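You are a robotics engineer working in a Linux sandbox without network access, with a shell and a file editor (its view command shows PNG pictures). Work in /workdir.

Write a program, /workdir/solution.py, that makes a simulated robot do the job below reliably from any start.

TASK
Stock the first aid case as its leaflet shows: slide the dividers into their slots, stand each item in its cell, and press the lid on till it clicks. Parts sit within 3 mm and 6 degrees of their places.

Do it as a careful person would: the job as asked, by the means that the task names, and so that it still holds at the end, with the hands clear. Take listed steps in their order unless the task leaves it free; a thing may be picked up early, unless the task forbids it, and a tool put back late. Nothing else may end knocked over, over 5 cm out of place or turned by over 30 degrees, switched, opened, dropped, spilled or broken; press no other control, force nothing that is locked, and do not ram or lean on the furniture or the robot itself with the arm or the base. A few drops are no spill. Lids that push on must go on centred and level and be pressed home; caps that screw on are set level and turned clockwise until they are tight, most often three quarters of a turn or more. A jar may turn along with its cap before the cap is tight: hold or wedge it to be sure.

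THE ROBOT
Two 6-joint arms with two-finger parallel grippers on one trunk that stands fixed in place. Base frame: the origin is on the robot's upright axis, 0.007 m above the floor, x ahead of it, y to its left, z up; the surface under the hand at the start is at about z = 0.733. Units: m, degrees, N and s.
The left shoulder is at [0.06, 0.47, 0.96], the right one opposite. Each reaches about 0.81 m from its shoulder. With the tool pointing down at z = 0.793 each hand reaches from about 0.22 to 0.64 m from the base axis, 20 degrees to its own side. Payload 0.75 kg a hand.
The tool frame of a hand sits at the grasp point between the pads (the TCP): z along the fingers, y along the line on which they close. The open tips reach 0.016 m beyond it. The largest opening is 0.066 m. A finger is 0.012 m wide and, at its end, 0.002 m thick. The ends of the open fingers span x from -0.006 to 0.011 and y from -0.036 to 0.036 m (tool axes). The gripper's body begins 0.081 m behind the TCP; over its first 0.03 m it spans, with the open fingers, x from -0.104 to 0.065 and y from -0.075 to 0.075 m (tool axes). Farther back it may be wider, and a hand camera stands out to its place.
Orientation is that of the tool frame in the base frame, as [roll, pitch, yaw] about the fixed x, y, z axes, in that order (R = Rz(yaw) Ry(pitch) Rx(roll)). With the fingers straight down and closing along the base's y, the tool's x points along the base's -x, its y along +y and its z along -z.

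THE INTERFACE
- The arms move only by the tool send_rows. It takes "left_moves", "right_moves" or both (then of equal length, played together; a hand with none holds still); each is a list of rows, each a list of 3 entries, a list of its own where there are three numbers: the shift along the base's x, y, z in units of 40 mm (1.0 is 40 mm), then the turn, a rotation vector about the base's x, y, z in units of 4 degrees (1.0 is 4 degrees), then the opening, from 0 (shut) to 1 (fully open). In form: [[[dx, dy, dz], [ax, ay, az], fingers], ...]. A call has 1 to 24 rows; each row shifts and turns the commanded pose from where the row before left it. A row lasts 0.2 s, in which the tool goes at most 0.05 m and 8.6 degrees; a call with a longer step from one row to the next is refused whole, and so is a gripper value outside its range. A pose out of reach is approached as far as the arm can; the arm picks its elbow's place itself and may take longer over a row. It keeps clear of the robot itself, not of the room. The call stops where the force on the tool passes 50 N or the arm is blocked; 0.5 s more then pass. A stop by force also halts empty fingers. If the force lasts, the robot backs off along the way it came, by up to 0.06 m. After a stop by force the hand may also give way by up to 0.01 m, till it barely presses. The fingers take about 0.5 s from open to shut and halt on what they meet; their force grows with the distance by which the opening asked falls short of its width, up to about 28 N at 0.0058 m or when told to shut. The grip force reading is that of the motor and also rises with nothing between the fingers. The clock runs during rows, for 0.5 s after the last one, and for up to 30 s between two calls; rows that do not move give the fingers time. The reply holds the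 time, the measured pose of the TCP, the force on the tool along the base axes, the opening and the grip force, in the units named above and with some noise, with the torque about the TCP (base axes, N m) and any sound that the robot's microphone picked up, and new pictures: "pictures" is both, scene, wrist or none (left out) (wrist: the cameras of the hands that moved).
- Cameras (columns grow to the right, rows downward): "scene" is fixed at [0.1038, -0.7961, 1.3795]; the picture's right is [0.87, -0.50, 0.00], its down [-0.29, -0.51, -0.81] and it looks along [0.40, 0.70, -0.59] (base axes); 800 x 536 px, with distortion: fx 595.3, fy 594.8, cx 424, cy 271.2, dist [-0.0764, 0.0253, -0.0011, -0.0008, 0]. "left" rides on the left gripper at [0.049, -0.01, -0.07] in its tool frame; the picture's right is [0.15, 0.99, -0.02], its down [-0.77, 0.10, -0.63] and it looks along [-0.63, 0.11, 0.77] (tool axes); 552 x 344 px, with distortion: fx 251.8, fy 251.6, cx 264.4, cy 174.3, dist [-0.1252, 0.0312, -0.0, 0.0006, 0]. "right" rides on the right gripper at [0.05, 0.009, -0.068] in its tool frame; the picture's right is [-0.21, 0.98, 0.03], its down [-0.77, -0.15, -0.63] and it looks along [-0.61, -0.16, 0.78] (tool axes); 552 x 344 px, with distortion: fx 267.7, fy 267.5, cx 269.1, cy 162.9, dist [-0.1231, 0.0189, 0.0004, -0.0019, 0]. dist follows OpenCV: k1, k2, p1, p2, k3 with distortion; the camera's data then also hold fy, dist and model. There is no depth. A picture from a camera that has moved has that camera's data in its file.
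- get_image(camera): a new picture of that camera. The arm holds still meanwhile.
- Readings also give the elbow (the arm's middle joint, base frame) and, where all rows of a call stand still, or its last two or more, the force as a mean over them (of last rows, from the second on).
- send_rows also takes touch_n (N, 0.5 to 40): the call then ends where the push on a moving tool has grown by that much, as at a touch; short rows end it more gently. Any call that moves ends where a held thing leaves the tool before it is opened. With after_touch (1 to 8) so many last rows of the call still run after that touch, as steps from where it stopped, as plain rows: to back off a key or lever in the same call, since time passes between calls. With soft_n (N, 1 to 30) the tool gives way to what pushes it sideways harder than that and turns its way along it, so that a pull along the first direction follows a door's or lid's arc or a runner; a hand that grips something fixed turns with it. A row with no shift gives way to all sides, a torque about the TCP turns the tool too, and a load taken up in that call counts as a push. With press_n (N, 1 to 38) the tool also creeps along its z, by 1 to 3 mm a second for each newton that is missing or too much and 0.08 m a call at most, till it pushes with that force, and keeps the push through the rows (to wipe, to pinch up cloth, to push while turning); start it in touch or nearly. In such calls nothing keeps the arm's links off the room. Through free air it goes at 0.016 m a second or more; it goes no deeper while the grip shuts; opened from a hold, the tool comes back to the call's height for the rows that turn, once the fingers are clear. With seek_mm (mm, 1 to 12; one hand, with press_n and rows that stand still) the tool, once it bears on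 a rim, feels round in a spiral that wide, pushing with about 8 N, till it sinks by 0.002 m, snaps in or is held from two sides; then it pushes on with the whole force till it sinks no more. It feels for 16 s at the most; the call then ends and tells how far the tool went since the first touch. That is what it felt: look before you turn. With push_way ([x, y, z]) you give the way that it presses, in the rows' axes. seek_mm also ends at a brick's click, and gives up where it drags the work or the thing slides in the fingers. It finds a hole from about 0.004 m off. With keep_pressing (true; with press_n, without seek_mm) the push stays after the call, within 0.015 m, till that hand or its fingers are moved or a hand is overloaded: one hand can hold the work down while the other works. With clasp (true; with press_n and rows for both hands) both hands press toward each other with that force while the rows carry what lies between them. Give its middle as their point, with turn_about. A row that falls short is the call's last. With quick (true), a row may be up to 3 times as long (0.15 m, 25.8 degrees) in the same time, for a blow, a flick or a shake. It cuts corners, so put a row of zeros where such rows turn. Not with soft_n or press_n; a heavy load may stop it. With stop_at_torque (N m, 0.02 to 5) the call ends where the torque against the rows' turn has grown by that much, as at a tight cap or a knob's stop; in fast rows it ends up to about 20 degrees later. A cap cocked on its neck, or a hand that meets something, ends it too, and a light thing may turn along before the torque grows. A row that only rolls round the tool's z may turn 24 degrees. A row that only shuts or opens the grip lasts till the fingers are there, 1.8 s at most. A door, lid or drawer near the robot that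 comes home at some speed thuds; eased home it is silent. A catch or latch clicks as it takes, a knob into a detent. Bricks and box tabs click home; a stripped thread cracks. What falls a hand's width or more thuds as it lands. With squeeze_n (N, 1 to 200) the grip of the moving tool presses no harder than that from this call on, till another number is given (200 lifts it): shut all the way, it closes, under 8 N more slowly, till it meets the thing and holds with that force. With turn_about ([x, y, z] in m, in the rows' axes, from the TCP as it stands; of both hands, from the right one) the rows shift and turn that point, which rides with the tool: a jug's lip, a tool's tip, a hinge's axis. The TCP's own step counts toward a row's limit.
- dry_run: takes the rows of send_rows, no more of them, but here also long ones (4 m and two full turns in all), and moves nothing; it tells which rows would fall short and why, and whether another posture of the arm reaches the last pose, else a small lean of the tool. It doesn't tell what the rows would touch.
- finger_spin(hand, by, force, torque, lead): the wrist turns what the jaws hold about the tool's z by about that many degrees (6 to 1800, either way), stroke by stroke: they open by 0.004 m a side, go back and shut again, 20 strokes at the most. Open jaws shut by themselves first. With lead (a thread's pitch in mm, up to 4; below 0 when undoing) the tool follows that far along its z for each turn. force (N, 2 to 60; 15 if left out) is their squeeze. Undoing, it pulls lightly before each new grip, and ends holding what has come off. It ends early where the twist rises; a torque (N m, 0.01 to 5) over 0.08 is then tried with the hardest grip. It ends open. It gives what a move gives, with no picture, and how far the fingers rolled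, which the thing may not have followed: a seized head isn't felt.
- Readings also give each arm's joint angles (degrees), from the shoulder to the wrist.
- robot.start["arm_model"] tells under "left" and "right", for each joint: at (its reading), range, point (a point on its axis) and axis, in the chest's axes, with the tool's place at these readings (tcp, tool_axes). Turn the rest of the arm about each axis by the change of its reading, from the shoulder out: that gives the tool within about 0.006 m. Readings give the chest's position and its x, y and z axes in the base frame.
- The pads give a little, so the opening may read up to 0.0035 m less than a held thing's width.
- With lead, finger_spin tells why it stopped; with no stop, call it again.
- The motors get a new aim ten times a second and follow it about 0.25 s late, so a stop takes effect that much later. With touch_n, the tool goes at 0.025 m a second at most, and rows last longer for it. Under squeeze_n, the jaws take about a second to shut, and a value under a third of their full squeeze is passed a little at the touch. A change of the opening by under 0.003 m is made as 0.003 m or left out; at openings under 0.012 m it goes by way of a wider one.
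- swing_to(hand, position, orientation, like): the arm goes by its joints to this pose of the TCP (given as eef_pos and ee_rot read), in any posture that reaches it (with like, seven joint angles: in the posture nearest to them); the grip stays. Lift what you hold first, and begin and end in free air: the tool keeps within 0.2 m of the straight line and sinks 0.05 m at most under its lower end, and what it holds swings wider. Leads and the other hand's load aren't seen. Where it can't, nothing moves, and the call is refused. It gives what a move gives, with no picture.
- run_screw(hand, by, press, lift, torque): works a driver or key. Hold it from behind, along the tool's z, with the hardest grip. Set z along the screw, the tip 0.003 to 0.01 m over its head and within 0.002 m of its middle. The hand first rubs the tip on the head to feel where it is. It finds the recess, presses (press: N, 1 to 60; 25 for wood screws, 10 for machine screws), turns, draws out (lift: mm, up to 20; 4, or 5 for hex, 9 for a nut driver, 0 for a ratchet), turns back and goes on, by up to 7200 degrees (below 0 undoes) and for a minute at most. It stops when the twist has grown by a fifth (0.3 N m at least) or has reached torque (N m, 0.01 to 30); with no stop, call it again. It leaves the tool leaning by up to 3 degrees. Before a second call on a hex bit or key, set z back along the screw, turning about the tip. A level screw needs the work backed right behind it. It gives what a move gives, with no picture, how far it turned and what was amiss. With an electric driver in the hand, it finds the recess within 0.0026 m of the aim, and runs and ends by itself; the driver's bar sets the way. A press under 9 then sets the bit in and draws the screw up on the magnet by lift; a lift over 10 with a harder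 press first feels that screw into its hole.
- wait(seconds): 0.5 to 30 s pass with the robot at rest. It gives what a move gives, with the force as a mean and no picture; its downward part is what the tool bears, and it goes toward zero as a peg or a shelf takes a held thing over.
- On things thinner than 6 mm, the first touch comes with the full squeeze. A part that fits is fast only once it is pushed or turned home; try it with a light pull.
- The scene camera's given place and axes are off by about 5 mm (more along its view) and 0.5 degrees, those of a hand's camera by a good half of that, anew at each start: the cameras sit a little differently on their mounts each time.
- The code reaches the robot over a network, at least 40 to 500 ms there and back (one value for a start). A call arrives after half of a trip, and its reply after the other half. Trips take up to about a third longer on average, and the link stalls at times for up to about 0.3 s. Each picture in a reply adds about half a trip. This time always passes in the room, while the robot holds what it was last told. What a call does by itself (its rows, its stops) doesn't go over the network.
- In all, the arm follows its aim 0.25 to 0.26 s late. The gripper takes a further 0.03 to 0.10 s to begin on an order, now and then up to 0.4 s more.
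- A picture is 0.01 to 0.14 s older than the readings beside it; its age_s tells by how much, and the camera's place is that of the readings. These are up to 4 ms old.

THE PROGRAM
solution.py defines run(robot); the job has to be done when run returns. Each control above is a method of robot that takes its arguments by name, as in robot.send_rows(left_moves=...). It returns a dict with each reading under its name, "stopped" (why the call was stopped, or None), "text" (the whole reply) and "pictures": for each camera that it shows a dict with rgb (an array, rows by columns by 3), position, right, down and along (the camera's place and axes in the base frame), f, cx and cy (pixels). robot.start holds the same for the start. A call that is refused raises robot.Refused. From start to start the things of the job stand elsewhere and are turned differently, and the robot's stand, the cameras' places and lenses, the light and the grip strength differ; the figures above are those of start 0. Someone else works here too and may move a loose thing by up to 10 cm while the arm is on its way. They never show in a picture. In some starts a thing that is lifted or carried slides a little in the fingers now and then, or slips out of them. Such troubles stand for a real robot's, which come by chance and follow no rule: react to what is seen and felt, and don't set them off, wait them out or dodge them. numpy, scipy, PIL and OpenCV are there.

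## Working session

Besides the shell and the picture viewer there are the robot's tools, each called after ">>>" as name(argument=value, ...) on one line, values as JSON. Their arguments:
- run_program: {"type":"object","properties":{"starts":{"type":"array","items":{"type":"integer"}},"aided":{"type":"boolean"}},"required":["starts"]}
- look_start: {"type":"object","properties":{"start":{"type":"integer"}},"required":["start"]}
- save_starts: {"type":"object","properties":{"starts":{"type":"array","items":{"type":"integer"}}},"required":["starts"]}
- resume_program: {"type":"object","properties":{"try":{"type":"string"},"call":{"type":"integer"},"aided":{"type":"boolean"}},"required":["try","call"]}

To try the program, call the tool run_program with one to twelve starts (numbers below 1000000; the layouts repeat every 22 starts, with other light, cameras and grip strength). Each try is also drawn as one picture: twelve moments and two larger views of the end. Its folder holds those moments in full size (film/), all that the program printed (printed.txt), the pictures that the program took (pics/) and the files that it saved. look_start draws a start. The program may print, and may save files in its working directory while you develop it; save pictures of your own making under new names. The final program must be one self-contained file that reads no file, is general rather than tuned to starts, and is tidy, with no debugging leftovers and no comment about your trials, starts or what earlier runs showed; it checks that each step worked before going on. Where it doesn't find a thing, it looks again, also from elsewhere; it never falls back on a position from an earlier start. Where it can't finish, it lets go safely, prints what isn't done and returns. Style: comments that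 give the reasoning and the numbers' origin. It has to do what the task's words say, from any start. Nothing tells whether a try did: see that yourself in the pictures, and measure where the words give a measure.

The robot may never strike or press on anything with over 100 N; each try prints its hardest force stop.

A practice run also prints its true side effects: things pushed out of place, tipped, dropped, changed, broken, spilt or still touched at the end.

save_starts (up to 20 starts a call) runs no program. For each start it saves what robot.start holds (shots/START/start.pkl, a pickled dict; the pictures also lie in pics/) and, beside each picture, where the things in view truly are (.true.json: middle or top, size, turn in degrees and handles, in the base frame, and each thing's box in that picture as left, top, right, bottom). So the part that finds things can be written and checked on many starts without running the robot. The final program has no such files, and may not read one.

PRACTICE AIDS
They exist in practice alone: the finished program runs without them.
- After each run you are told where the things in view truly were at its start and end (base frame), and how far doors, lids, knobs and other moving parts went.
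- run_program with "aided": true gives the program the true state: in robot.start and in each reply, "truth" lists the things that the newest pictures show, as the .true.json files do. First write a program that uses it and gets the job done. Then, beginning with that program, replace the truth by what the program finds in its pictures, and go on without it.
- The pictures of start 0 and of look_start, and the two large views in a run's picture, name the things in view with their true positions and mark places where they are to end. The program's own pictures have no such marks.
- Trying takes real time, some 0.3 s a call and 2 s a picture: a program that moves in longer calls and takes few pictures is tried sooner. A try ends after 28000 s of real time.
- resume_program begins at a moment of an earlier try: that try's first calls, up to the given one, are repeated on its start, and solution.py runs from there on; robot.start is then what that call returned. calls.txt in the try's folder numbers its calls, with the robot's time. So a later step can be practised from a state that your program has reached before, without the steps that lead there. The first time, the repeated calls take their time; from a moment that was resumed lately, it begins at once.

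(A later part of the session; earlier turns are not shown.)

>>> run_program(starts=[210,211,212,213,214,215,216,217,218,219])

```text
start 210: the program ran to its end; ended at 1224 s after 463 calls; force stops 0; side effects: none; picture: runs/059_start210/film.png
truly, at the start (base frame, m): first aid case middle [0.533, 0.135, 0.767], turned -82.0 degrees; case divider middle [0.4, -0.086, 0.775], turned 91.0 degrees; case divider middle [0.4, -0.137, 0.775], turned 93.0 degrees; case divider middle [0.395, -0.205, 0.775], turned 96.0 degrees; case divider middle [0.393, -0.263, 0.775], turned 99.0 degrees; case divider middle [0.454, -0.073, 0.775], turned 87.0 degrees; case divider middle [0.477, -0.157, 0.775], turned 92.0 degrees; case divider middle [0.474, -0.237, 0.775], turned 72.0 degrees; case divider middle [0.456, -0.296, 0.775], turned 83.0 degrees; eye wash bottle middle [0.434, 0.376, 0.787], turned -126.0 degrees; burn gel jar middle [0.464, 0.523, 0.781], turned 114.0 degrees; bandage strip box middle [0.542, 0.363, 0.786], turned -102.0 degrees; gauze pad box middle [0.529, 0.544, 0.782], turned 144.0 degrees; elastic bandage middle [0.368, 0.33, 0.781]; exam glove box middle [0.526, 0.43, 0.784], turned 102.0 degrees; iodine bottle middle [0.433, 0.478, 0.788], turned 38.0 degrees
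truly, at the end (base frame, m): first aid case middle [0.43, 0.052, 0.767], turned 2.0 degrees; case divider middle [0.379, 0.086, 0.777], turned -178.0 degrees; case divider middle [0.479, 0.089, 0.777], turned -178.0 degrees; case divider middle [0.406, 0.016, 0.777], turned -179.0 degrees; case divider middle [0.506, 0.02, 0.777], turned -178.0 degrees; case divider middle [0.429, 0.088, 0.777], turned -178.0 degrees; case divider middle [0.529, 0.091, 0.777], turned -178.0 degrees; case divider middle [0.356, 0.015, 0.777], turned -178.0 degrees; case divider middle [0.431, 0.017, 0.777], turned -178.0 degrees; eye wash bottle middle [0.33, 0.013, 0.789], turned -140.0 degrees; burn gel jar middle [0.381, 0.016, 0.783], turned 51.0 degrees; bandage strip box middle [0.417, 0.016, 0.788], turned -178.0 degrees; gauze pad box middle [0.468, 0.017, 0.784], turned -178.0 degrees; elastic bandage middle [0.53, 0.02, 0.782]; exam glove box middle [0.34, 0.085, 0.786], turned -179.0 degrees; iodine bottle middle [0.405, 0.086, 0.79], turned -6.0 degrees
The case is stocked and its lid has clicked home.

start 211: the program ran to its end; ended at 1163 s after 504 calls; force stops 0; side effects: none; picture: runs/059_start211/film.png
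truly, at the start (base frame, m): first aid case middle [0.492, 0.231, 0.758], turned -68.0 degrees; case divider middle [0.379, -0.034, 0.765], turned 112.0 degrees; case divider middle [0.363, -0.072, 0.765], turned 103.0 degrees; case divider middle [0.372, -0.132, 0.765], turned 95.0 degrees; case divider middle [0.407, -0.194, 0.765], turned 79.0 degrees; case divider middle [0.425, -0.004, 0.765], turned 88.0 degrees; case divider middle [0.449, -0.093, 0.765], turned 101.0 degrees; case divider middle [0.464, -0.154, 0.765], turned 111.0 degrees; case divider middle [0.453, -0.229, 0.765], turned -90.0 degrees; eye wash bottle middle [0.279, 0.474, 0.777], turned -136.0 degrees; burn gel jar middle [0.262, 0.57, 0.771], turned -137.0 degrees; bandage strip box middle [0.403, 0.398, 0.776], turned 103.0 degrees; gauze pad box middle [0.437, 0.487, 0.772], turned 8.0 degrees; elastic bandage middle [0.371, 0.471, 0.771]; exam glove box middle [0.424, 0.604, 0.774], turned 94.0 degrees; iodine bottle middle [0.33, 0.578, 0.778], turned 101.0 degrees
truly, at the end (base frame, m): first aid case middle [0.38, 0.105, 0.758], turned 8.0 degrees; case divider middle [0.374, 0.139, 0.767], turned -172.0 degrees; case divider middle [0.424, 0.148, 0.767], turned -171.0 degrees; case divider middle [0.474, 0.155, 0.767], turned -171.0 degrees; case divider middle [0.36, 0.067, 0.767], turned -172.0 degrees; case divider middle [0.325, 0.133, 0.767], turned -172.0 degrees; case divider middle [0.31, 0.06, 0.767], turned -172.0 degrees; case divider middle [0.385, 0.071, 0.767], turned -172.0 degrees; case divider middle [0.46, 0.082, 0.767], turned 8.0 degrees; eye wash bottle middle [0.287, 0.056, 0.779], turned -140.0 degrees; burn gel jar middle [0.337, 0.062, 0.773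], turned -176.0 degrees; bandage strip box middle [0.373, 0.069, 0.778], turned -171.0 degrees; gauze pad box middle [0.422, 0.075, 0.774], turned 8.0 degrees; elastic bandage middle [0.484, 0.086, 0.773]; exam glove box middle [0.287, 0.127, 0.776], turned 9.0 degrees; iodine bottle middle [0.35, 0.136, 0.78], turned 141.0 degrees
The case is stocked and its lid has clicked home.

start 212: the program ran to its end; ended at 1326 s after 476 calls; force stops 0; side effects: none; picture: runs/059_start212/film.png
truly, at the start (base frame, m): first aid case middle [0.557, 0.079, 0.761], turned -120.0 degrees; case divider middle [0.329, -0.103, 0.768], turned 67.0 degrees; case divider middle [0.306, -0.174, 0.768], turned 76.0 degrees; case divider middle [0.291, -0.227, 0.768], turned 81.0 degrees; case divider middle [0.269, -0.307, 0.768], turned 70.0 degrees; case divider middle [0.38, -0.142, 0.768], turned 63.0 degrees; case divider middle [0.37, -0.163, 0.768], turned 55.0 degrees; case divider middle [0.372, -0.228, 0.768], turned 80.0 degrees; case divider middle [0.346, -0.325, 0.768], turned 73.0 degrees; eye wash bottle middle [0.539, 0.433, 0.78], turned 51.0 degrees; burn gel jar middle [0.525, 0.358, 0.774], turned 124.0 degrees; bandage strip box middle [0.521, 0.304, 0.779], turned -92.0 degrees; gauze pad box middle [0.606, 0.371, 0.775], turned 169.0 degrees; elastic bandage middle [0.445, 0.315, 0.773]; exam glove box middle [0.626, 0.457, 0.777], turned -135.0 degrees; iodine bottle middle [0.458, 0.47, 0.781], turned -27.0 degrees
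truly, at the end (base frame, m): first aid case middle [0.412, 0.017, 0.761], turned -11.0 degrees; case divider middle [0.37, 0.061, 0.77], turned 169.0 degrees; case divider middle [0.418, 0.051, 0.77], turned 169.0 degrees; case divider middle [0.332, -0.003, 0.77], turned 169.0 degrees; case divider middle [0.381, -0.012, 0.77], turned -11.0 degrees; case divider middle [0.406, -0.017, 0.77], turned 169.0 degrees; case divider middle [0.479, -0.031, 0.77], turned 169.0 degrees; case divider middle [0.468, 0.042, 0.77], turned 169.0 degrees; case divider middle [0.517, 0.032, 0.77], turned 169.0 degrees; eye wash bottle middle [0.307, 0.002, 0.782], turned 85.0 degrees; burn gel jar middle [0.356, -0.008, 0.776], turned 127.0 degrees; bandage strip box middle [0.393, -0.016, 0.781], turned -11.0 degrees; gauze pad box middle [0.442, -0.025, 0.777], turned 169.0 degrees; elastic bandage middle [0.505, -0.036, 0.775]; exam glove box middle [0.334, 0.07, 0.779], turned 169.0 degrees; iodine bottle middle [0.393, 0.055, 0.783], turned -57.0 degrees
The case is stocked and its lid has clicked home.

start 213: the program ran to its end; ended at 1384 s after 531 calls; force stops 1, the hardest at 50 N; side effects: none; picture: runs/059_start213/film.png
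truly, at the start (base frame, m): first aid case middle [0.506, 0.132, 0.765], turned -84.0 degrees; case divider middle [0.377, -0.146, 0.773], turned 110.0 degrees; case divider middle [0.386, -0.188, 0.773], turned -56.0 degrees; case divider middle [0.407, -0.26, 0.773], turned 111.0 degrees; case divider middle [0.441, -0.312, 0.773], turned 122.0 degrees; case divider middle [0.436, -0.142, 0.773], turned 111.0 degrees; case divider middle [0.465, -0.206, 0.773], turned 112.0 degrees; case divider middle [0.475, -0.23, 0.773], turned 105.0 degrees; case divider middle [0.501, -0.327, 0.773], turned 93.0 degrees; eye wash bottle middle [0.24, 0.392, 0.785], turned -23.0 degrees; burn gel jar middle [0.32, 0.499, 0.779], turned 2.0 degrees; bandage strip box middle [0.43, 0.314, 0.784], turned 98.0 degrees; gauze pad box middle [0.397, 0.522, 0.78], turned 78.0 degrees; elastic bandage middle [0.265, 0.291, 0.778]; exam glove box middle [0.417, 0.426, 0.782], turned -68.0 degrees; iodine bottle middle [0.327, 0.356, 0.786], turned 68.0 degrees
truly, at the end (base frame, m): first aid case middle [0.39, 0.043, 0.765], turned 18.0 degrees; case divider middle [0.332, 0.06, 0.775], turned -162.0 degrees; case divider middle [0.377, 0.001, 0.775], turned 18.0 degrees; case divider middle [0.472, 0.033, 0.775], turned -162.0 degrees; case divider middle [0.401, 0.01, 0.775], turned -162.0 degrees; case divider middle [0.379, 0.076, 0.775], turned -162.0 degrees; case divider middle [0.329, -0.014, 0.775], turned -162.0 degrees; case divider middle [0.473, 0.108, 0.775], turned -162.0 degrees; case divider middle [0.427, 0.092, 0.775], turned -162.0 degrees; eye wash bottle middle [0.305, -0.023, 0.787], turned 175.0 degrees; burn gel jar middle [0.353, -0.007, 0.781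], turned -18.0 degrees; bandage strip box middle [0.388, 0.005, 0.786], turned -162.0 degrees; gauze pad box middle [0.437, 0.021, 0.782], turned -162.0 degrees; elastic bandage middle [0.496, 0.039, 0.778]; exam glove box middle [0.295, 0.049, 0.784], turned 18.0 degrees; iodine bottle middle [0.356, 0.069, 0.788], turned 129.0 degrees
Trying again, as the elastic bandage has shifted in its cell.
The case is stocked and its lid has clicked home.

start 214: the program ran to its end; ended at 1281 s after 486 calls; force stops 0; side effects: none; picture: runs/059_start214/film.png
truly, at the start (base frame, m): first aid case middle [0.459, 0.116, 0.752], turned -80.0 degrees; case divider middle [0.368, -0.126, 0.759], turned 91.0 degrees; case divider middle [0.388, -0.233, 0.759], turned 109.0 degrees; case divider middle [0.399, -0.276, 0.759], turned 102.0 degrees; case divider middle [0.399, -0.323, 0.759], turned 108.0 degrees; case divider middle [0.437, -0.111, 0.759], turned 101.0 degrees; case divider middle [0.457, -0.219, 0.759], turned 91.0 degrees; case divider middle [0.459, -0.287, 0.759], turned 98.0 degrees; case divider middle [0.47, -0.339, 0.759], turned 101.0 degrees; eye wash bottle middle [0.361, 0.332, 0.771], turned 136.0 degrees; burn gel jar middle [0.256, 0.437, 0.765], turned -120.0 degrees; bandage strip box middle [0.445, 0.333, 0.77], turned -18.0 degrees; gauze pad box middle [0.406, 0.466, 0.766], turned 99.0 degrees; elastic bandage middle [0.345, 0.422, 0.764]; exam glove box middle [0.423, 0.393, 0.768], turned -168.0 degrees; iodine bottle middle [0.298, 0.363, 0.772], turned 55.0 degrees
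truly, at the end (base frame, m): first aid case middle [0.352, 0.063, 0.752], turned -66.0 degrees; case divider middle [0.364, 0.122, 0.761], turned 114.0 degrees; case divider middle [0.311, 0.072, 0.761], turned 114.0 degrees; case divider middle [0.425, -0.014, 0.761], turned 114.0 degrees; case divider middle [0.351, -0.02, 0.761], turned 114.0 degrees; case divider middle [0.385, 0.077, 0.761], turned 114.0 degrees; case divider middle [0.405, 0.031, 0.761], turned 114.0 degrees; case divider middle [0.321, 0.049, 0.761], turned 114.0 degrees; case divider middle [0.29, 0.117, 0.761], turned 114.0 degrees; eye wash bottle middle [0.281, 0.14, 0.773], turned 114.0 degrees; burn gel jar middle [0.3, 0.095, 0.767], turned 176.0 degrees; bandage strip box middle [0.315, 0.061, 0.772], turned -66.0 degrees; gauze pad box middle [0.336, 0.015, 0.768], turned 113.0 degrees; elastic bandage middle [0.36, -0.042, 0.766]; exam glove box middle [0.35, 0.157, 0.77], turned 114.0 degrees; iodine bottle middle [0.375, 0.099, 0.774], turned 33.0 degrees
The case is stocked and its lid has clicked home.

start 215: the program ran to its end; ended at 1072 s after 466 calls; force stops 0; side effects: none; picture: runs/059_start215/film.png
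truly, at the start (base frame, m): first aid case middle [0.539, -0.001, 0.753], turned -96.0 degrees; case divider middle [0.404, -0.168, 0.761], turned 74.0 degrees; case divider middle [0.349, -0.241, 0.761], turned 74.0 degrees; case divider middle [0.342, -0.272, 0.761], turned 56.0 degrees; case divider middle [0.304, -0.369, 0.761], turned 63.0 degrees; case divider middle [0.451, -0.202, 0.761], turned 66.0 degrees; case divider middle [0.413, -0.273, 0.761], turned 71.0 degrees; case divider middle [0.399, -0.319, 0.761], turned 66.0 degrees; case divider middle [0.37, -0.367, 0.761], turned 67.0 degrees; eye wash bottle middle [0.434, 0.297, 0.773], turned -100.0 degrees; burn gel jar middle [0.534, 0.242, 0.767], turned 105.0 degrees; bandage strip box middle [0.589, 0.212, 0.772], turned 94.0 degrees; gauze pad box middle [0.595, 0.278, 0.768], turned -28.0 degrees; elastic bandage middle [0.516, 0.318, 0.767]; exam glove box middle [0.598, 0.367, 0.77], turned -135.0 degrees; iodine bottle middle [0.442, 0.388, 0.774], turned 49.0 degrees
truly, at the end (base frame, m): first aid case middle [0.394, 0.024, 0.753], turned 69.0 degrees; case divider middle [0.362, 0.037, 0.763], turned -111.0 degrees; case divider middle [0.428, 0.012, 0.763], turned -111.0 degrees; case divider middle [0.454, 0.082, 0.763], turned -111.0 degrees; case divider middle [0.398, 0.13, 0.763], turned 69.0 degrees; case divider middle [0.38, 0.083, 0.763], turned -111.0 degrees; case divider middle [0.401, -0.059, 0.763], turned -111.0 degrees; case divider middle [0.419, -0.012, 0.763], turned -110.0 degrees; case divider middle [0.344, -0.01, 0.763], turned -111.0 degrees; eye wash bottle middle [0.391, -0.082, 0.775], turned 151.0 degrees; burn gel jar middle [0.411, -0.035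, 0.769], turned 25.0 degrees; bandage strip box middle [0.423, 0.001, 0.774], turned 69.0 degrees; gauze pad box middle [0.441, 0.046, 0.77], turned -111.0 degrees; elastic bandage middle [0.463, 0.105, 0.768]; exam glove box middle [0.33, -0.044, 0.772], turned 69.0 degrees; iodine bottle middle [0.352, 0.013, 0.776], turned -27.0 degrees
The case is stocked and its lid has clicked home.

start 216: the program ran to its end; ended at 1034 s after 444 calls; force stops 0; side effects: none; picture: runs/059_start216/film.png
truly, at the start (base frame, m): first aid case middle [0.498, 0.106, 0.767], turned -62.0 degrees; case divider middle [0.379, -0.151, 0.775], turned 102.0 degrees; case divider middle [0.403, -0.209, 0.775], turned 129.0 degrees; case divider middle [0.427, -0.291, 0.775], turned 111.0 degrees; case divider middle [0.444, -0.333, 0.775], turned 117.0 degrees; case divider middle [0.452, -0.155, 0.775], turned 119.0 degrees; case divider middle [0.459, -0.232, 0.775], turned 103.0 degrees; case divider middle [0.463, -0.258, 0.775], turned 98.0 degrees; case divider middle [0.524, -0.339, 0.775], turned 111.0 degrees; eye wash bottle middle [0.292, 0.314, 0.787], turned -23.0 degrees; burn gel jar middle [0.342, 0.498, 0.781], turned -1.0 degrees; bandage strip box middle [0.462, 0.318, 0.786], turned 46.0 degrees; gauze pad box middle [0.416, 0.51, 0.782], turned -106.0 degrees; elastic bandage middle [0.296, 0.469, 0.78]; exam glove box middle [0.441, 0.404, 0.784], turned 110.0 degrees; iodine bottle middle [0.347, 0.422, 0.788], turned -82.0 degrees
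truly, at the end (base frame, m): first aid case middle [0.37, 0.041, 0.767], turned -70.0 degrees; case divider middle [0.386, 0.1, 0.777], turned 110.0 degrees; case divider middle [0.438, -0.041, 0.777], turned 110.0 degrees; case divider middle [0.328, 0.052, 0.777], turned 110.0 degrees; case divider middle [0.312, 0.099, 0.777], turned -70.0 degrees; case divider middle [0.421, 0.006, 0.777], turned 110.0 degrees; case divider middle [0.338, 0.029, 0.777], turned 110.0 degrees; case divider middle [0.364, -0.042, 0.777], turned 110.0 degrees; case divider middle [0.403, 0.053, 0.777], turned 110.0 degrees; eye wash bottle middle [0.303, 0.122, 0.789], turned -49.0 degrees; burn gel jar middle [0.321, 0.074, 0.783], turned -56.0 degrees; bandage strip box middle [0.333, 0.04, 0.788], turned -70.0 degrees; gauze pad box middle [0.35, -0.007, 0.784], turned 110.0 degrees; elastic bandage middle [0.372, -0.065, 0.782]; exam glove box middle [0.373, 0.135, 0.786], turned 111.0 degrees; iodine bottle middle [0.395, 0.076, 0.79], turned -78.0 degrees
The case is stocked and its lid has clicked home.

start 217: the program ran to its end; ended at 1243 s after 486 calls; force stops 0; side effects: none; picture: runs/059_start217/film.png
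truly, at the start (base frame, m): first aid case middle [0.494, 0.007, 0.752], turned -103.0 degrees; case divider middle [0.327, -0.185, 0.76], turned 82.0 degrees; case divider middle [0.304, -0.275, 0.76], turned 80.0 degrees; case divider middle [0.281, -0.335, 0.76], turned -93.0 degrees; case divider middle [0.28, -0.402, 0.76], turned 89.0 degrees; case divider middle [0.381, -0.224, 0.76], turned 92.0 degrees; case divider middle [0.379, -0.262, 0.76], turned 70.0 degrees; case divider middle [0.358, -0.319, 0.76], turned 103.0 degrees; case divider middle [0.368, -0.377, 0.76], turned 64.0 degrees; eye wash bottle middle [0.516, 0.419, 0.772], turned -37.0 degrees; burn gel jar middle [0.488, 0.332, 0.766], turned -74.0 degrees; bandage strip box middle [0.558, 0.193, 0.771], turned 82.0 degrees; gauze pad box middle [0.577, 0.266, 0.767], turned 62.0 degrees; elastic bandage middle [0.446, 0.415, 0.765]; exam glove box middle [0.599, 0.414, 0.769], turned -21.0 degrees; iodine bottle middle [0.508, 0.268, 0.773], turned -35.0 degrees
truly, at the end (base frame, m): first aid case middle [0.44, -0.009, 0.752], turned -43.0 degrees; case divider middle [0.427, 0.051, 0.762], turned 137.0 degrees; case divider middle [0.464, 0.018, 0.762], turned 137.0 degrees; case divider middle [0.416, -0.034, 0.762], turned -43.0 degrees; case divider middle [0.361, 0.017, 0.762], turned 137.0 degrees; case divider middle [0.538, -0.05, 0.762], turned -43.0 degrees; case divider middle [0.398, -0.017, 0.762], turned 137.0 degrees; case divider middle [0.501, -0.016, 0.762], turned 137.0 degrees; eye wash bottle middle [0.341, 0.034, 0.774], turned -78.0 degrees; burn gel jar middle [0.38, -0.001, 0.768], turned -95.0 degrees; bandage strip box middle [0.407, -0.027, 0.773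], turned 137.0 degrees; gauze pad box middle [0.445, -0.059, 0.769], turned -43.0 degrees; elastic bandage middle [0.488, -0.102, 0.767]; exam glove box middle [0.399, 0.076, 0.771], turned -43.0 degrees; iodine bottle middle [0.445, 0.035, 0.775], turned -49.0 degrees; cotton ball jar middle [0.482, 0.0, 0.768], turned -23.0 degrees
The case is stocked and its lid has clicked home.

start 218: the program ran to its end; ended at 1380 s after 513 calls; force stops 0; side effects: none; picture: runs/059_start218/film.png
truly, at the start (base frame, m): first aid case middle [0.505, 0.036, 0.761], turned -103.0 degrees; case divider middle [0.34, -0.186, 0.769], turned 89.0 degrees; case divider middle [0.33, -0.206, 0.769], turned 91.0 degrees; case divider middle [0.313, -0.309, 0.769], turned 71.0 degrees; case divider middle [0.313, -0.327, 0.769], turned 74.0 degrees; case divider middle [0.408, -0.18, 0.769], turned 83.0 degrees; case divider middle [0.404, -0.247, 0.769], turned 83.0 degrees; case divider middle [0.409, -0.284, 0.769], turned 93.0 degrees; case divider middle [0.374, -0.381, 0.769], turned 66.0 degrees; eye wash bottle middle [0.451, 0.458, 0.781], turned -174.0 degrees; burn gel jar middle [0.367, 0.352, 0.775], turned -12.0 degrees; bandage strip box middle [0.509, 0.266, 0.78], turned 91.0 degrees; gauze pad box middle [0.51, 0.347, 0.776], turned 42.0 degrees; elastic bandage middle [0.421, 0.31, 0.774]; exam glove box middle [0.519, 0.446, 0.778], turned -93.0 degrees; iodine bottle middle [0.427, 0.371, 0.782], turned -175.0 degrees
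truly, at the end (base frame, m): first aid case middle [0.398, 0.058, 0.761], turned 60.0 degrees; case divider middle [0.391, -0.024, 0.771], turned -120.0 degrees; case divider middle [0.416, 0.019, 0.771], turned -120.0 degrees; case divider middle [0.466, 0.106, 0.771], turned -120.0 degrees; case divider middle [0.429, 0.041, 0.771], turned -120.0 degrees; case divider middle [0.342, 0.033, 0.771], turned -120.0 degrees; case divider middle [0.368, 0.076, 0.771], turned -120.0 degrees; case divider middle [0.418, 0.163, 0.771], turned -120.0 degrees; case divider middle [0.393, 0.119, 0.771], turned -120.0 degrees; eye wash bottle middle [0.379, -0.047, 0.783], turned 47.0 degrees; burn gel jar middle [0.404, -0.002, 0.777], turned 78.0 degrees; bandage strip box middle [0.422, 0.03, 0.782], turned 61.0 degrees; gauze pad box middle [0.448, 0.074, 0.778], turned -120.0 degrees; elastic bandage middle [0.478, 0.128, 0.776]; exam glove box middle [0.325, 0.0, 0.78], turned 61.0 degrees; iodine bottle middle [0.355, 0.053, 0.784], turned 96.0 degrees
The case is stocked and its lid has clicked home.

start 219: the program ran to its end; ended at 1250 s after 532 calls; force stops 0; side effects: none; picture: runs/059_start219/film.png
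truly, at the start (base frame, m): first aid case middle [0.478, 0.18, 0.764], turned -90.0 degrees; case divider middle [0.358, -0.052, 0.772], turned 97.0 degrees; case divider middle [0.381, -0.098, 0.772], turned -71.0 degrees; case divider middle [0.362, -0.164, 0.772], turned 83.0 degrees; case divider middle [0.383, -0.242, 0.772], turned -81.0 degrees; case divider middle [0.425, -0.043, 0.772], turned 99.0 degrees; case divider middle [0.434, -0.106, 0.772], turned 97.0 degrees; case divider middle [0.444, -0.18, 0.772], turned 107.0 degrees; case divider middle [0.453, -0.245, 0.772], turned 108.0 degrees; eye wash bottle middle [0.28, 0.399, 0.784], turned -25.0 degrees; burn gel jar middle [0.263, 0.456, 0.778], turned 57.0 degrees; bandage strip box middle [0.366, 0.36, 0.783], turned -82.0 degrees; gauze pad box middle [0.431, 0.562, 0.779], turned -135.0 degrees; elastic bandage middle [0.263, 0.519, 0.777]; exam glove box middle [0.447, 0.496, 0.781], turned -152.0 degrees; iodine bottle middle [0.371, 0.505, 0.785], turned -86.0 degrees
truly, at the end (base frame, m): first aid case middle [0.384, 0.086, 0.764], turned 8.0 degrees; case divider middle [0.33, 0.114, 0.774], turned 8.0 degrees; case divider middle [0.479, 0.134, 0.774], turned 7.0 degrees; case divider middle [0.429, 0.127, 0.774], turned -172.0 degrees; case divider middle [0.388, 0.052, 0.774], turned 7.0 degrees; case divider middle [0.379, 0.12, 0.774], turned -172.0 degrees; case divider middle [0.314, 0.041, 0.774], turned -173.0 degrees; case divider middle [0.364, 0.049, 0.774], turned -173.0 degrees; case divider middle [0.463, 0.061, 0.774], turned -172.0 degrees; eye wash bottle middle [0.29, 0.038, 0.786], turned 29.0 degrees; burn gel jar middle [0.339, 0.044, 0.78], turned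 50.0 degrees; bandage strip box middle [0.375, 0.049, 0.785], turned 7.0 degrees; gauze pad box middle [0.424, 0.055, 0.781], turned -172.0 degrees; elastic bandage middle [0.488, 0.065, 0.779]; exam glove box middle [0.292, 0.109, 0.783], turned -172.0 degrees; iodine bottle middle [0.355, 0.117, 0.787], turned -18.0 degrees
Trying again, as the cotton ball jar has slipped from the fingers.
Trying again, as the cotton ball jar has slipped from the fingers.
The case is stocked and its lid has clicked home.
```

```bash
cd /workdir && cat > endcheck.py <<'E'
"""endcheck.py FILE: lines 'start: case x y z yaw; dividers x y ...; items x y z (eye, burn, strips, gauze, bandage, gloves, iodine)' in mm"""
import sys,numpy as np
D=np.array([(x,35.1) for x in (-50,0,50,100)]+[(x,-35.1) for x in (-75,-25,0,75)])@[1,1j]
I=np.array([(-100,-35.1),(-50,-35.1),(-12.5,-35.1),(37.5,-35.1),(100,-35.1),(-87.5,35.1),(-25,35.1)])@[1,1j]; Z=np.array([21.8,15.8,20.8,16.8,14.8,18.8,22.8]); N='eye burn strip gauze band glove iod'.split()
for l in open(sys.argv[1]):
    s,r=l.split(':'); c,d,i=[np.array(p.split(),float) for p in r.split(';')]
    d=d.reshape(-1,2)@[1,1j]; i=i.reshape(-1,3); o=c[0]+1j*c[1]; t=np.exp(1j*np.radians(c[3]))
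    k=np.abs(((d-o)/t)[:,None]-D).argmin(1); P=np.r_[d,o,o,o]; Q=np.r_[D[k],0,0,0]
    t=((P-P.mean())*np.conj(Q-Q.mean())).sum(); t/=abs(t); o=P.mean()-t*Q.mean()
    e=(i[:,:2]@[1,1j]-o)/t-I; z=i[:,2]-c[2]-Z; n=np.hypot(abs(e),z)
    print(s,'slots',len(set(k)),'div %.1f'%abs((d-o)/t-D[k]).max(),'worst %.1f'%n.max(),' '.join('%s(%.1f,%.1f,%.1f)'%(N[j],e[j].real,e[j].imag,z[j]) for j in range(7) if n[j]>1.6))
E
cat > e059.txt <<'E'
210: 430 52 767 2; 379 86 479 89 406 16 506 20 429 88 529 91 356 15 431 17; 330 13 789 381 16 783 417 16 788 468 17 784 530 20 782 340 85 786 405 86 790
211: 380 105 758 8; 374 139 424 148 474 155 360 67 325 133 310 60 385 71 460 82; 287 56 779 337 62 773 373 69 778 422 75 774 484 86 773 287 127 776 350 136 780
212: 412 17 761 -11; 370 61 418 51 332 -3 381 -12 406 -17 479 -31 468 42 517 32; 307 2 782 356 -8 776 393 -16 781 442 -25 777 505 -36 775 334 70 779 393 55 783
213: 390 43 765 18; 332 60 377 1 472 33 401 10 379 76 329 -14 473 108 427 92; 305 -23 787 353 -7 781 388 5 786 437 21 782 496 39 778 295 49 784 356 69 788
214: 352 63 752 -66; 364 122 311 72 425 -14 351 -20 385 77 405 31 321 49 290 117; 281 140 773 300 95 767 315 61 772 336 15 768 360 -42 766 350 157 770 375 99 774
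215: 394 24 753 69; 362 37 428 12 454 82 398 130 380 83 401 -59 419 -12 344 -10; 391 -82 775 411 -35 769 423 1 774 441 46 770 463 105 768 330 -44 772 352 13 776
216: 370 41 767 -70; 386 100 438 -41 328 52 312 99 421 6 338 29 364 -42 403 53; 303 122 789 321 74 783 333 40 788 350 -7 784 372 -65 782 373 135 786 395 76 790
217: 440 -9 752 -43; 427 51 464 18 416 -34 361 17 538 -50 398 -17 501 -16; 341 34 774 380 -1 768 407 -27 773 445 -59 769 488 -102 767 399 76 771 445 35 775
218: 398 58 761 60; 391 -24 416 19 466 106 429 41 342 33 368 76 418 163 393 119; 379 -47 783 404 -2 777 422 30 782 448 74 778 478 128 776 325 0 780 355 53 784
219: 384 86 764 8; 330 114 479 134 429 127 388 52 379 120 314 41 364 49 463 61; 290 38 786 339 44 780 375 49 785 424 55 781 488 65 779 292 109 783 355 117 787
E
python3 endcheck.py e059.txt; ls runs/059_start217 runs/059_start217/film; ls runs/059_start217/pics | tail -12; grep -n -i "stop" runs/059_start213/calls.txt | head
```

```text
210 slots 8 div 0.6 worst 1.9 strip(-1.7,-0.8,0.2)
211 slots 8 div 1.2 worst 2.1 burn(1.3,-1.5,-0.8)
212 slots 8 div 1.0 worst 2.2 band(1.3,0.7,-0.8) glove(0.7,1.9,-0.8) iod(-1.0,-1.6,-0.8)
213 slots 8 div 0.8 worst 2.7 band(-0.5,-2.0,-1.8)
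214 slots 8 div 0.9 worst 1.5 
215 slots 8 div 0.7 worst 1.4 
216 slots 8 div 0.8 worst 1.8 burn(1.8,0.3,0.2)
217 slots 7 div 0.6 worst 2.1 eye(-1.7,-0.7,0.2) band(-1.4,-1.5,0.2)
218 slots 8 div 0.7 worst 1.4 
219 slots 8 div 1.1 worst 2.1 gauze(-1.9,-0.9,0.2)
runs/059_start217:
calls.txt
film
film.png
pics
printed.txt
solution.py

runs/059_start217/film:
00_0s.png
01_55s.png
02_86s.png
03_153s.png
04_218s.png
05_308s.png
06_385s.png
07_539s.png
08_746s.png
09_971s.png
10_1079s.png
11_1243s.png
511_left.json
511_left.png
512_left.json
512_left.png
515_right.json
515_right.png
518_right.json
518_right.png
523_right.json
523_right.png
524_right.json
524_right.png
```

View /workdir/runs/059_start217/film.png

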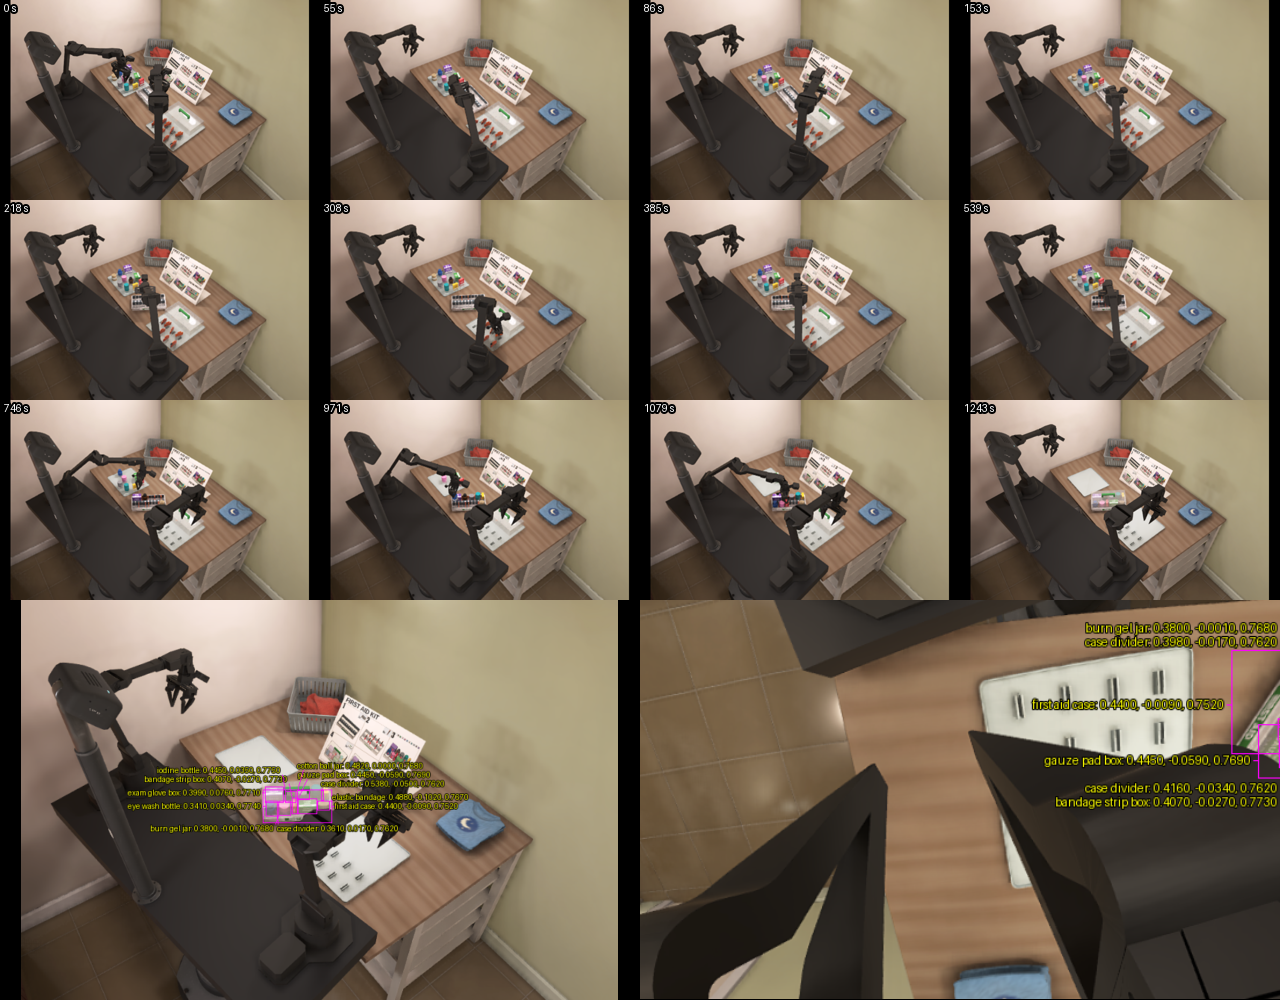

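```bash
cd /workdir && python3 - <<'E'
import cv2,numpy as np
a=[cv2.resize(cv2.imread(f'runs/059_start217/pics/{n}.png'),None,fx=1.45,fy=1.45,interpolation=cv2.INTER_CUBIC) for n in ('511_left','512_left')]
cv2.imwrite('/tmp/c217.png',np.hstack(a))
E
head -3 runs/059_start213/calls.txt | cut -c1-300; tail -75 runs/059_start213/calls.txt | cut -c1-140
```

```text
1 3.3 s send_rows
2 7.4 s send_rows
3 11.6 s send_rows
457 1197.7 s send_rows
458 1201.6 s send_rows
459 1203.3 s send_rows
460 1205.1 s send_rows
461 1207.2 s send_rows
462 1209.0 s send_rows
463 1210.7 s send_rows
464 1213.2 s send_rows
465 1215.3 s send_rows
466 1216.5 s send_rows
467 1218.6 s send_rows
468 1223.2 s send_rows
469 1226.3 s send_rows
470 1230.5 s send_rows
471 1233.8 s send_rows
472 1238.6 s send_rows
473 1243.7 s send_rows
474 1245.8 s send_rows
475 1247.6 s send_rows
476 1250.1 s send_rows
477 1252.0 s send_rows
478 1254.1 s send_rows
479 1257.1 s send_rows
480 1258.1 s send_rows
481 1260.0 s send_rows
482 1262.2 s send_rows
483 1263.3 s send_rows
484 1265.5 s send_rows
485 1268.5 s send_rows
486 1271.4 s send_rows
487 1276.2 s send_rows
488 1278.0 s send_rows
489 1279.8 s send_rows
490 1282.1 s send_rows
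491 1283.8 s send_rows
492 1284.8 s send_rows
493 1286.9 s send_rows
494 1288.9 s send_rows
495 1290.8 s send_rows
496 1292.0 s send_rows
497 1294.2 s send_rows
498 1297.8 s send_rows
499 1301.0 s send_rows
500 1304.7 s send_rows
501 1308.5 s send_rows
502 1313.4 s send_rows
503 1317.8 s send_rows
504 1323.4 s send_rows
505 1325.0 s send_rows
506 1326.9 s send_rows
507 1328.7 s send_rows
508 1330.8 s send_rows
509 1332.1 s send_rows
510 1333.1 s send_rows
511 1335.1 s send_rows
512 1336.4 s send_rows
513 1339.4 s send_rows
514 1342.3 s send_rows
515 1344.9 s send_rows
516 1347.4 s send_rows
517 1350.0 s send_rows
518 1355.6 s send_rows
519 1359.6 s send_rows
520 1362.0 s send_rows
521 1363.8 s send_rows
522 1365.6 s send_rows
523 1367.2 s send_rows
524 1368.7 s send_rows
525 1370.8 s send_rows
526 1372.1 s send_rows
527 1374.1 s send_rows
528 1375.9 s send_rows
529 1377.0 s send_rows
530 1379.2 s send_rows
531 1384.2 s send_rows
```

View /tmp/c217.png

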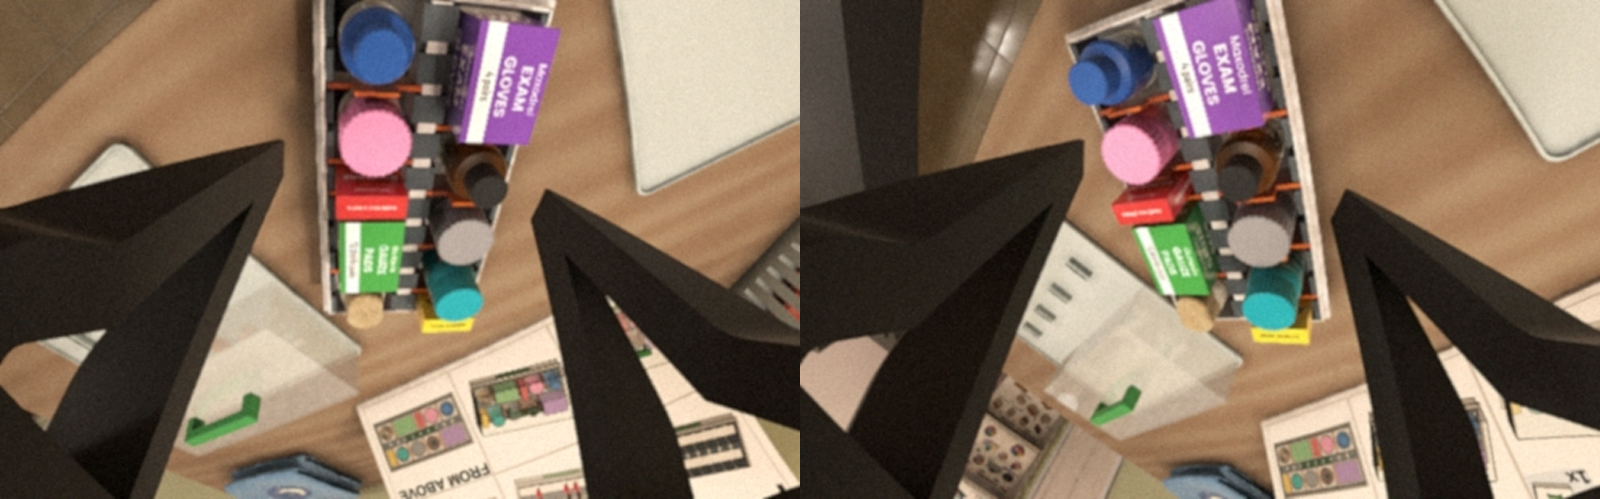

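```bash
cd /workdir && ls runs/059_start213/pics/*.png | sed 's/.*\///;s/.png//' | tr '\n' ' '; echo; ls runs/059_start217/pics/*.png | sed 's/.*\///;s/.png//' | tr '\n' ' ' | cut -c600-; cat mont.py; python3 - <<'E'
import cv2,numpy as np,glob
fs=sorted(glob.glob('runs/059_start213/pics/*.png'))[-24:]
ims=[cv2.putText(cv2.resize(cv2.imread(f),None,fx=.72,fy=.72,interpolation=cv2.INTER_AREA),f.split('/')[-1][:-4],(4,14),0,.5,(0,255,255),1) for f in fs]
cv2.imwrite('/tmp/c213.png',np.vstack([np.hstack(ims[i:i+4]) for i in range(0,24,4)]))
E
```

```text
000_left 000_right 000_scene 004_left 005_left 007_left 008_left 010_left 011_left 014_right 016_right 018_right 019_right 021_right 022_right 024_right 025_right 027_right 028_right 030_right 031_right 033_right 036_left 037_left 039_left 040_left 044_left 049_left 051_left 056_left 057_left 063_left 064_left 066_left 067_left 068_left 069_left 074_left 078_right 080_right 092_right 093_right 101_right 102_right 104_right 106_right 119_right 121_right 122_right 123_right 132_right 133_right 134_right 137_right 151_right 152_right 161_right 162_right 163_right 166_right 175_right 177_right 185_right 187_right 188_right 190_right 202_right 203_right 211_right 212_right 213_right 215_right 225_right 226_right 233_right 234_right 235_right 238_right 246_right 247_right 255_right 256_right 257_right 259_right 270_right 271_right 278_right 279_right 283_left 288_left 289_left 290_left 291_left 292_left 293_left 294_left 299_left 300_left 302_left 308_left 309_left 314_left 323_left 324_left 325_left 327_left 334_left 335_left 339_left 343_left 344_left 345_left 348_left 353_left 354_left 358_left 363_left 364_left 366_left 368_left 373_left 374_left 378_left 382_left 383_left 385_left 387_left 392_left 393_left 397_left 401_left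 402_left 403_left 406_left 411_left 412_left 419_left 421_left 422_left 426_left 431_left 432_left 433_left 434_left 436_left 442_left 443_left 447_left 452_left 453_left 454_left 456_left 461_left 462_left 466_left 474_left 475_left 476_left 478_left 484_left 485_left 489_left 496_left 497_left 500_left 502_left 509_left 510_left 515_left 520_left 521_left 522_left 524_left 525_left 526_left 528_left 538_left 539_left 540_left 542_left 551_left 553_left 554_left 555_left 556_left 559_right 561_right 572_right 573_right 
175_right 177_right 188_right 189_right 196_right 197_right 199_right 201_right 211_right 213_right 220_right 221_right 222_right 225_right 233_right 234_right 242_right 243_right 244_right 246_right 255_right 256_right 263_right 264_right 268_left 270_left 277_left 278_left 283_left 288_left 289_left 290_left 292_left 298_left 299_left 303_left 309_left 310_left 311_left 314_left 319_left 320_left 324_left 329_left 330_left 332_left 334_left 339_left 340_left 344_left 349_left 350_left 351_left 353_left 358_left 359_left 364_left 370_left 371_left 373_left 375_left 382_left 383_left 388_left 396_left 397_left 398_left 401_right 404_right 413_right 414_right 416_left 418_left 423_left 425_left 429_left 433_left 434_left 435_left 436_left 438_left 443_left 444_left 449_left 454_left 455_left 456_left 458_left 463_left 464_left 468_left 473_left 474_left 475_left 478_right 480_right 488_right 489_right 493_left 495_left 500_left 501_left 505_left 509_left 510_left 511_left 512_left 515_right 518_right 523_right 524_right 
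import cv2,numpy as np,sys,os
def mont(files,out,cols=3,scale=1.0,label=True):
    ims=[]
    for f in files:
        im=cv2.imread(f) if isinstance(f,str) else f
        im=cv2.resize(im,None,fx=scale,fy=scale,interpolation=cv2.INTER_CUBIC if scale>1 else cv2.INTER_AREA)
        if ims and im.shape!=ims[0].shape: im=cv2.resize(im,ims[0].shape[1::-1])
        if label and isinstance(f,str): cv2.putText(im,os.path.basename(f)[:-4],(4,14),0,.5,(0,255,255),1)
        ims.append(im)
    while len(ims)%cols: ims.append(np.zeros_like(ims[0]))
    cv2.imwrite(out,np.vstack([np.hstack(ims[k:k+cols]) for k in range(0,len(ims),cols)]))
if __name__=='__main__':
    mont(sys.argv[4:],sys.argv[1],int(sys.argv[2]),float(sys.argv[3]))
```

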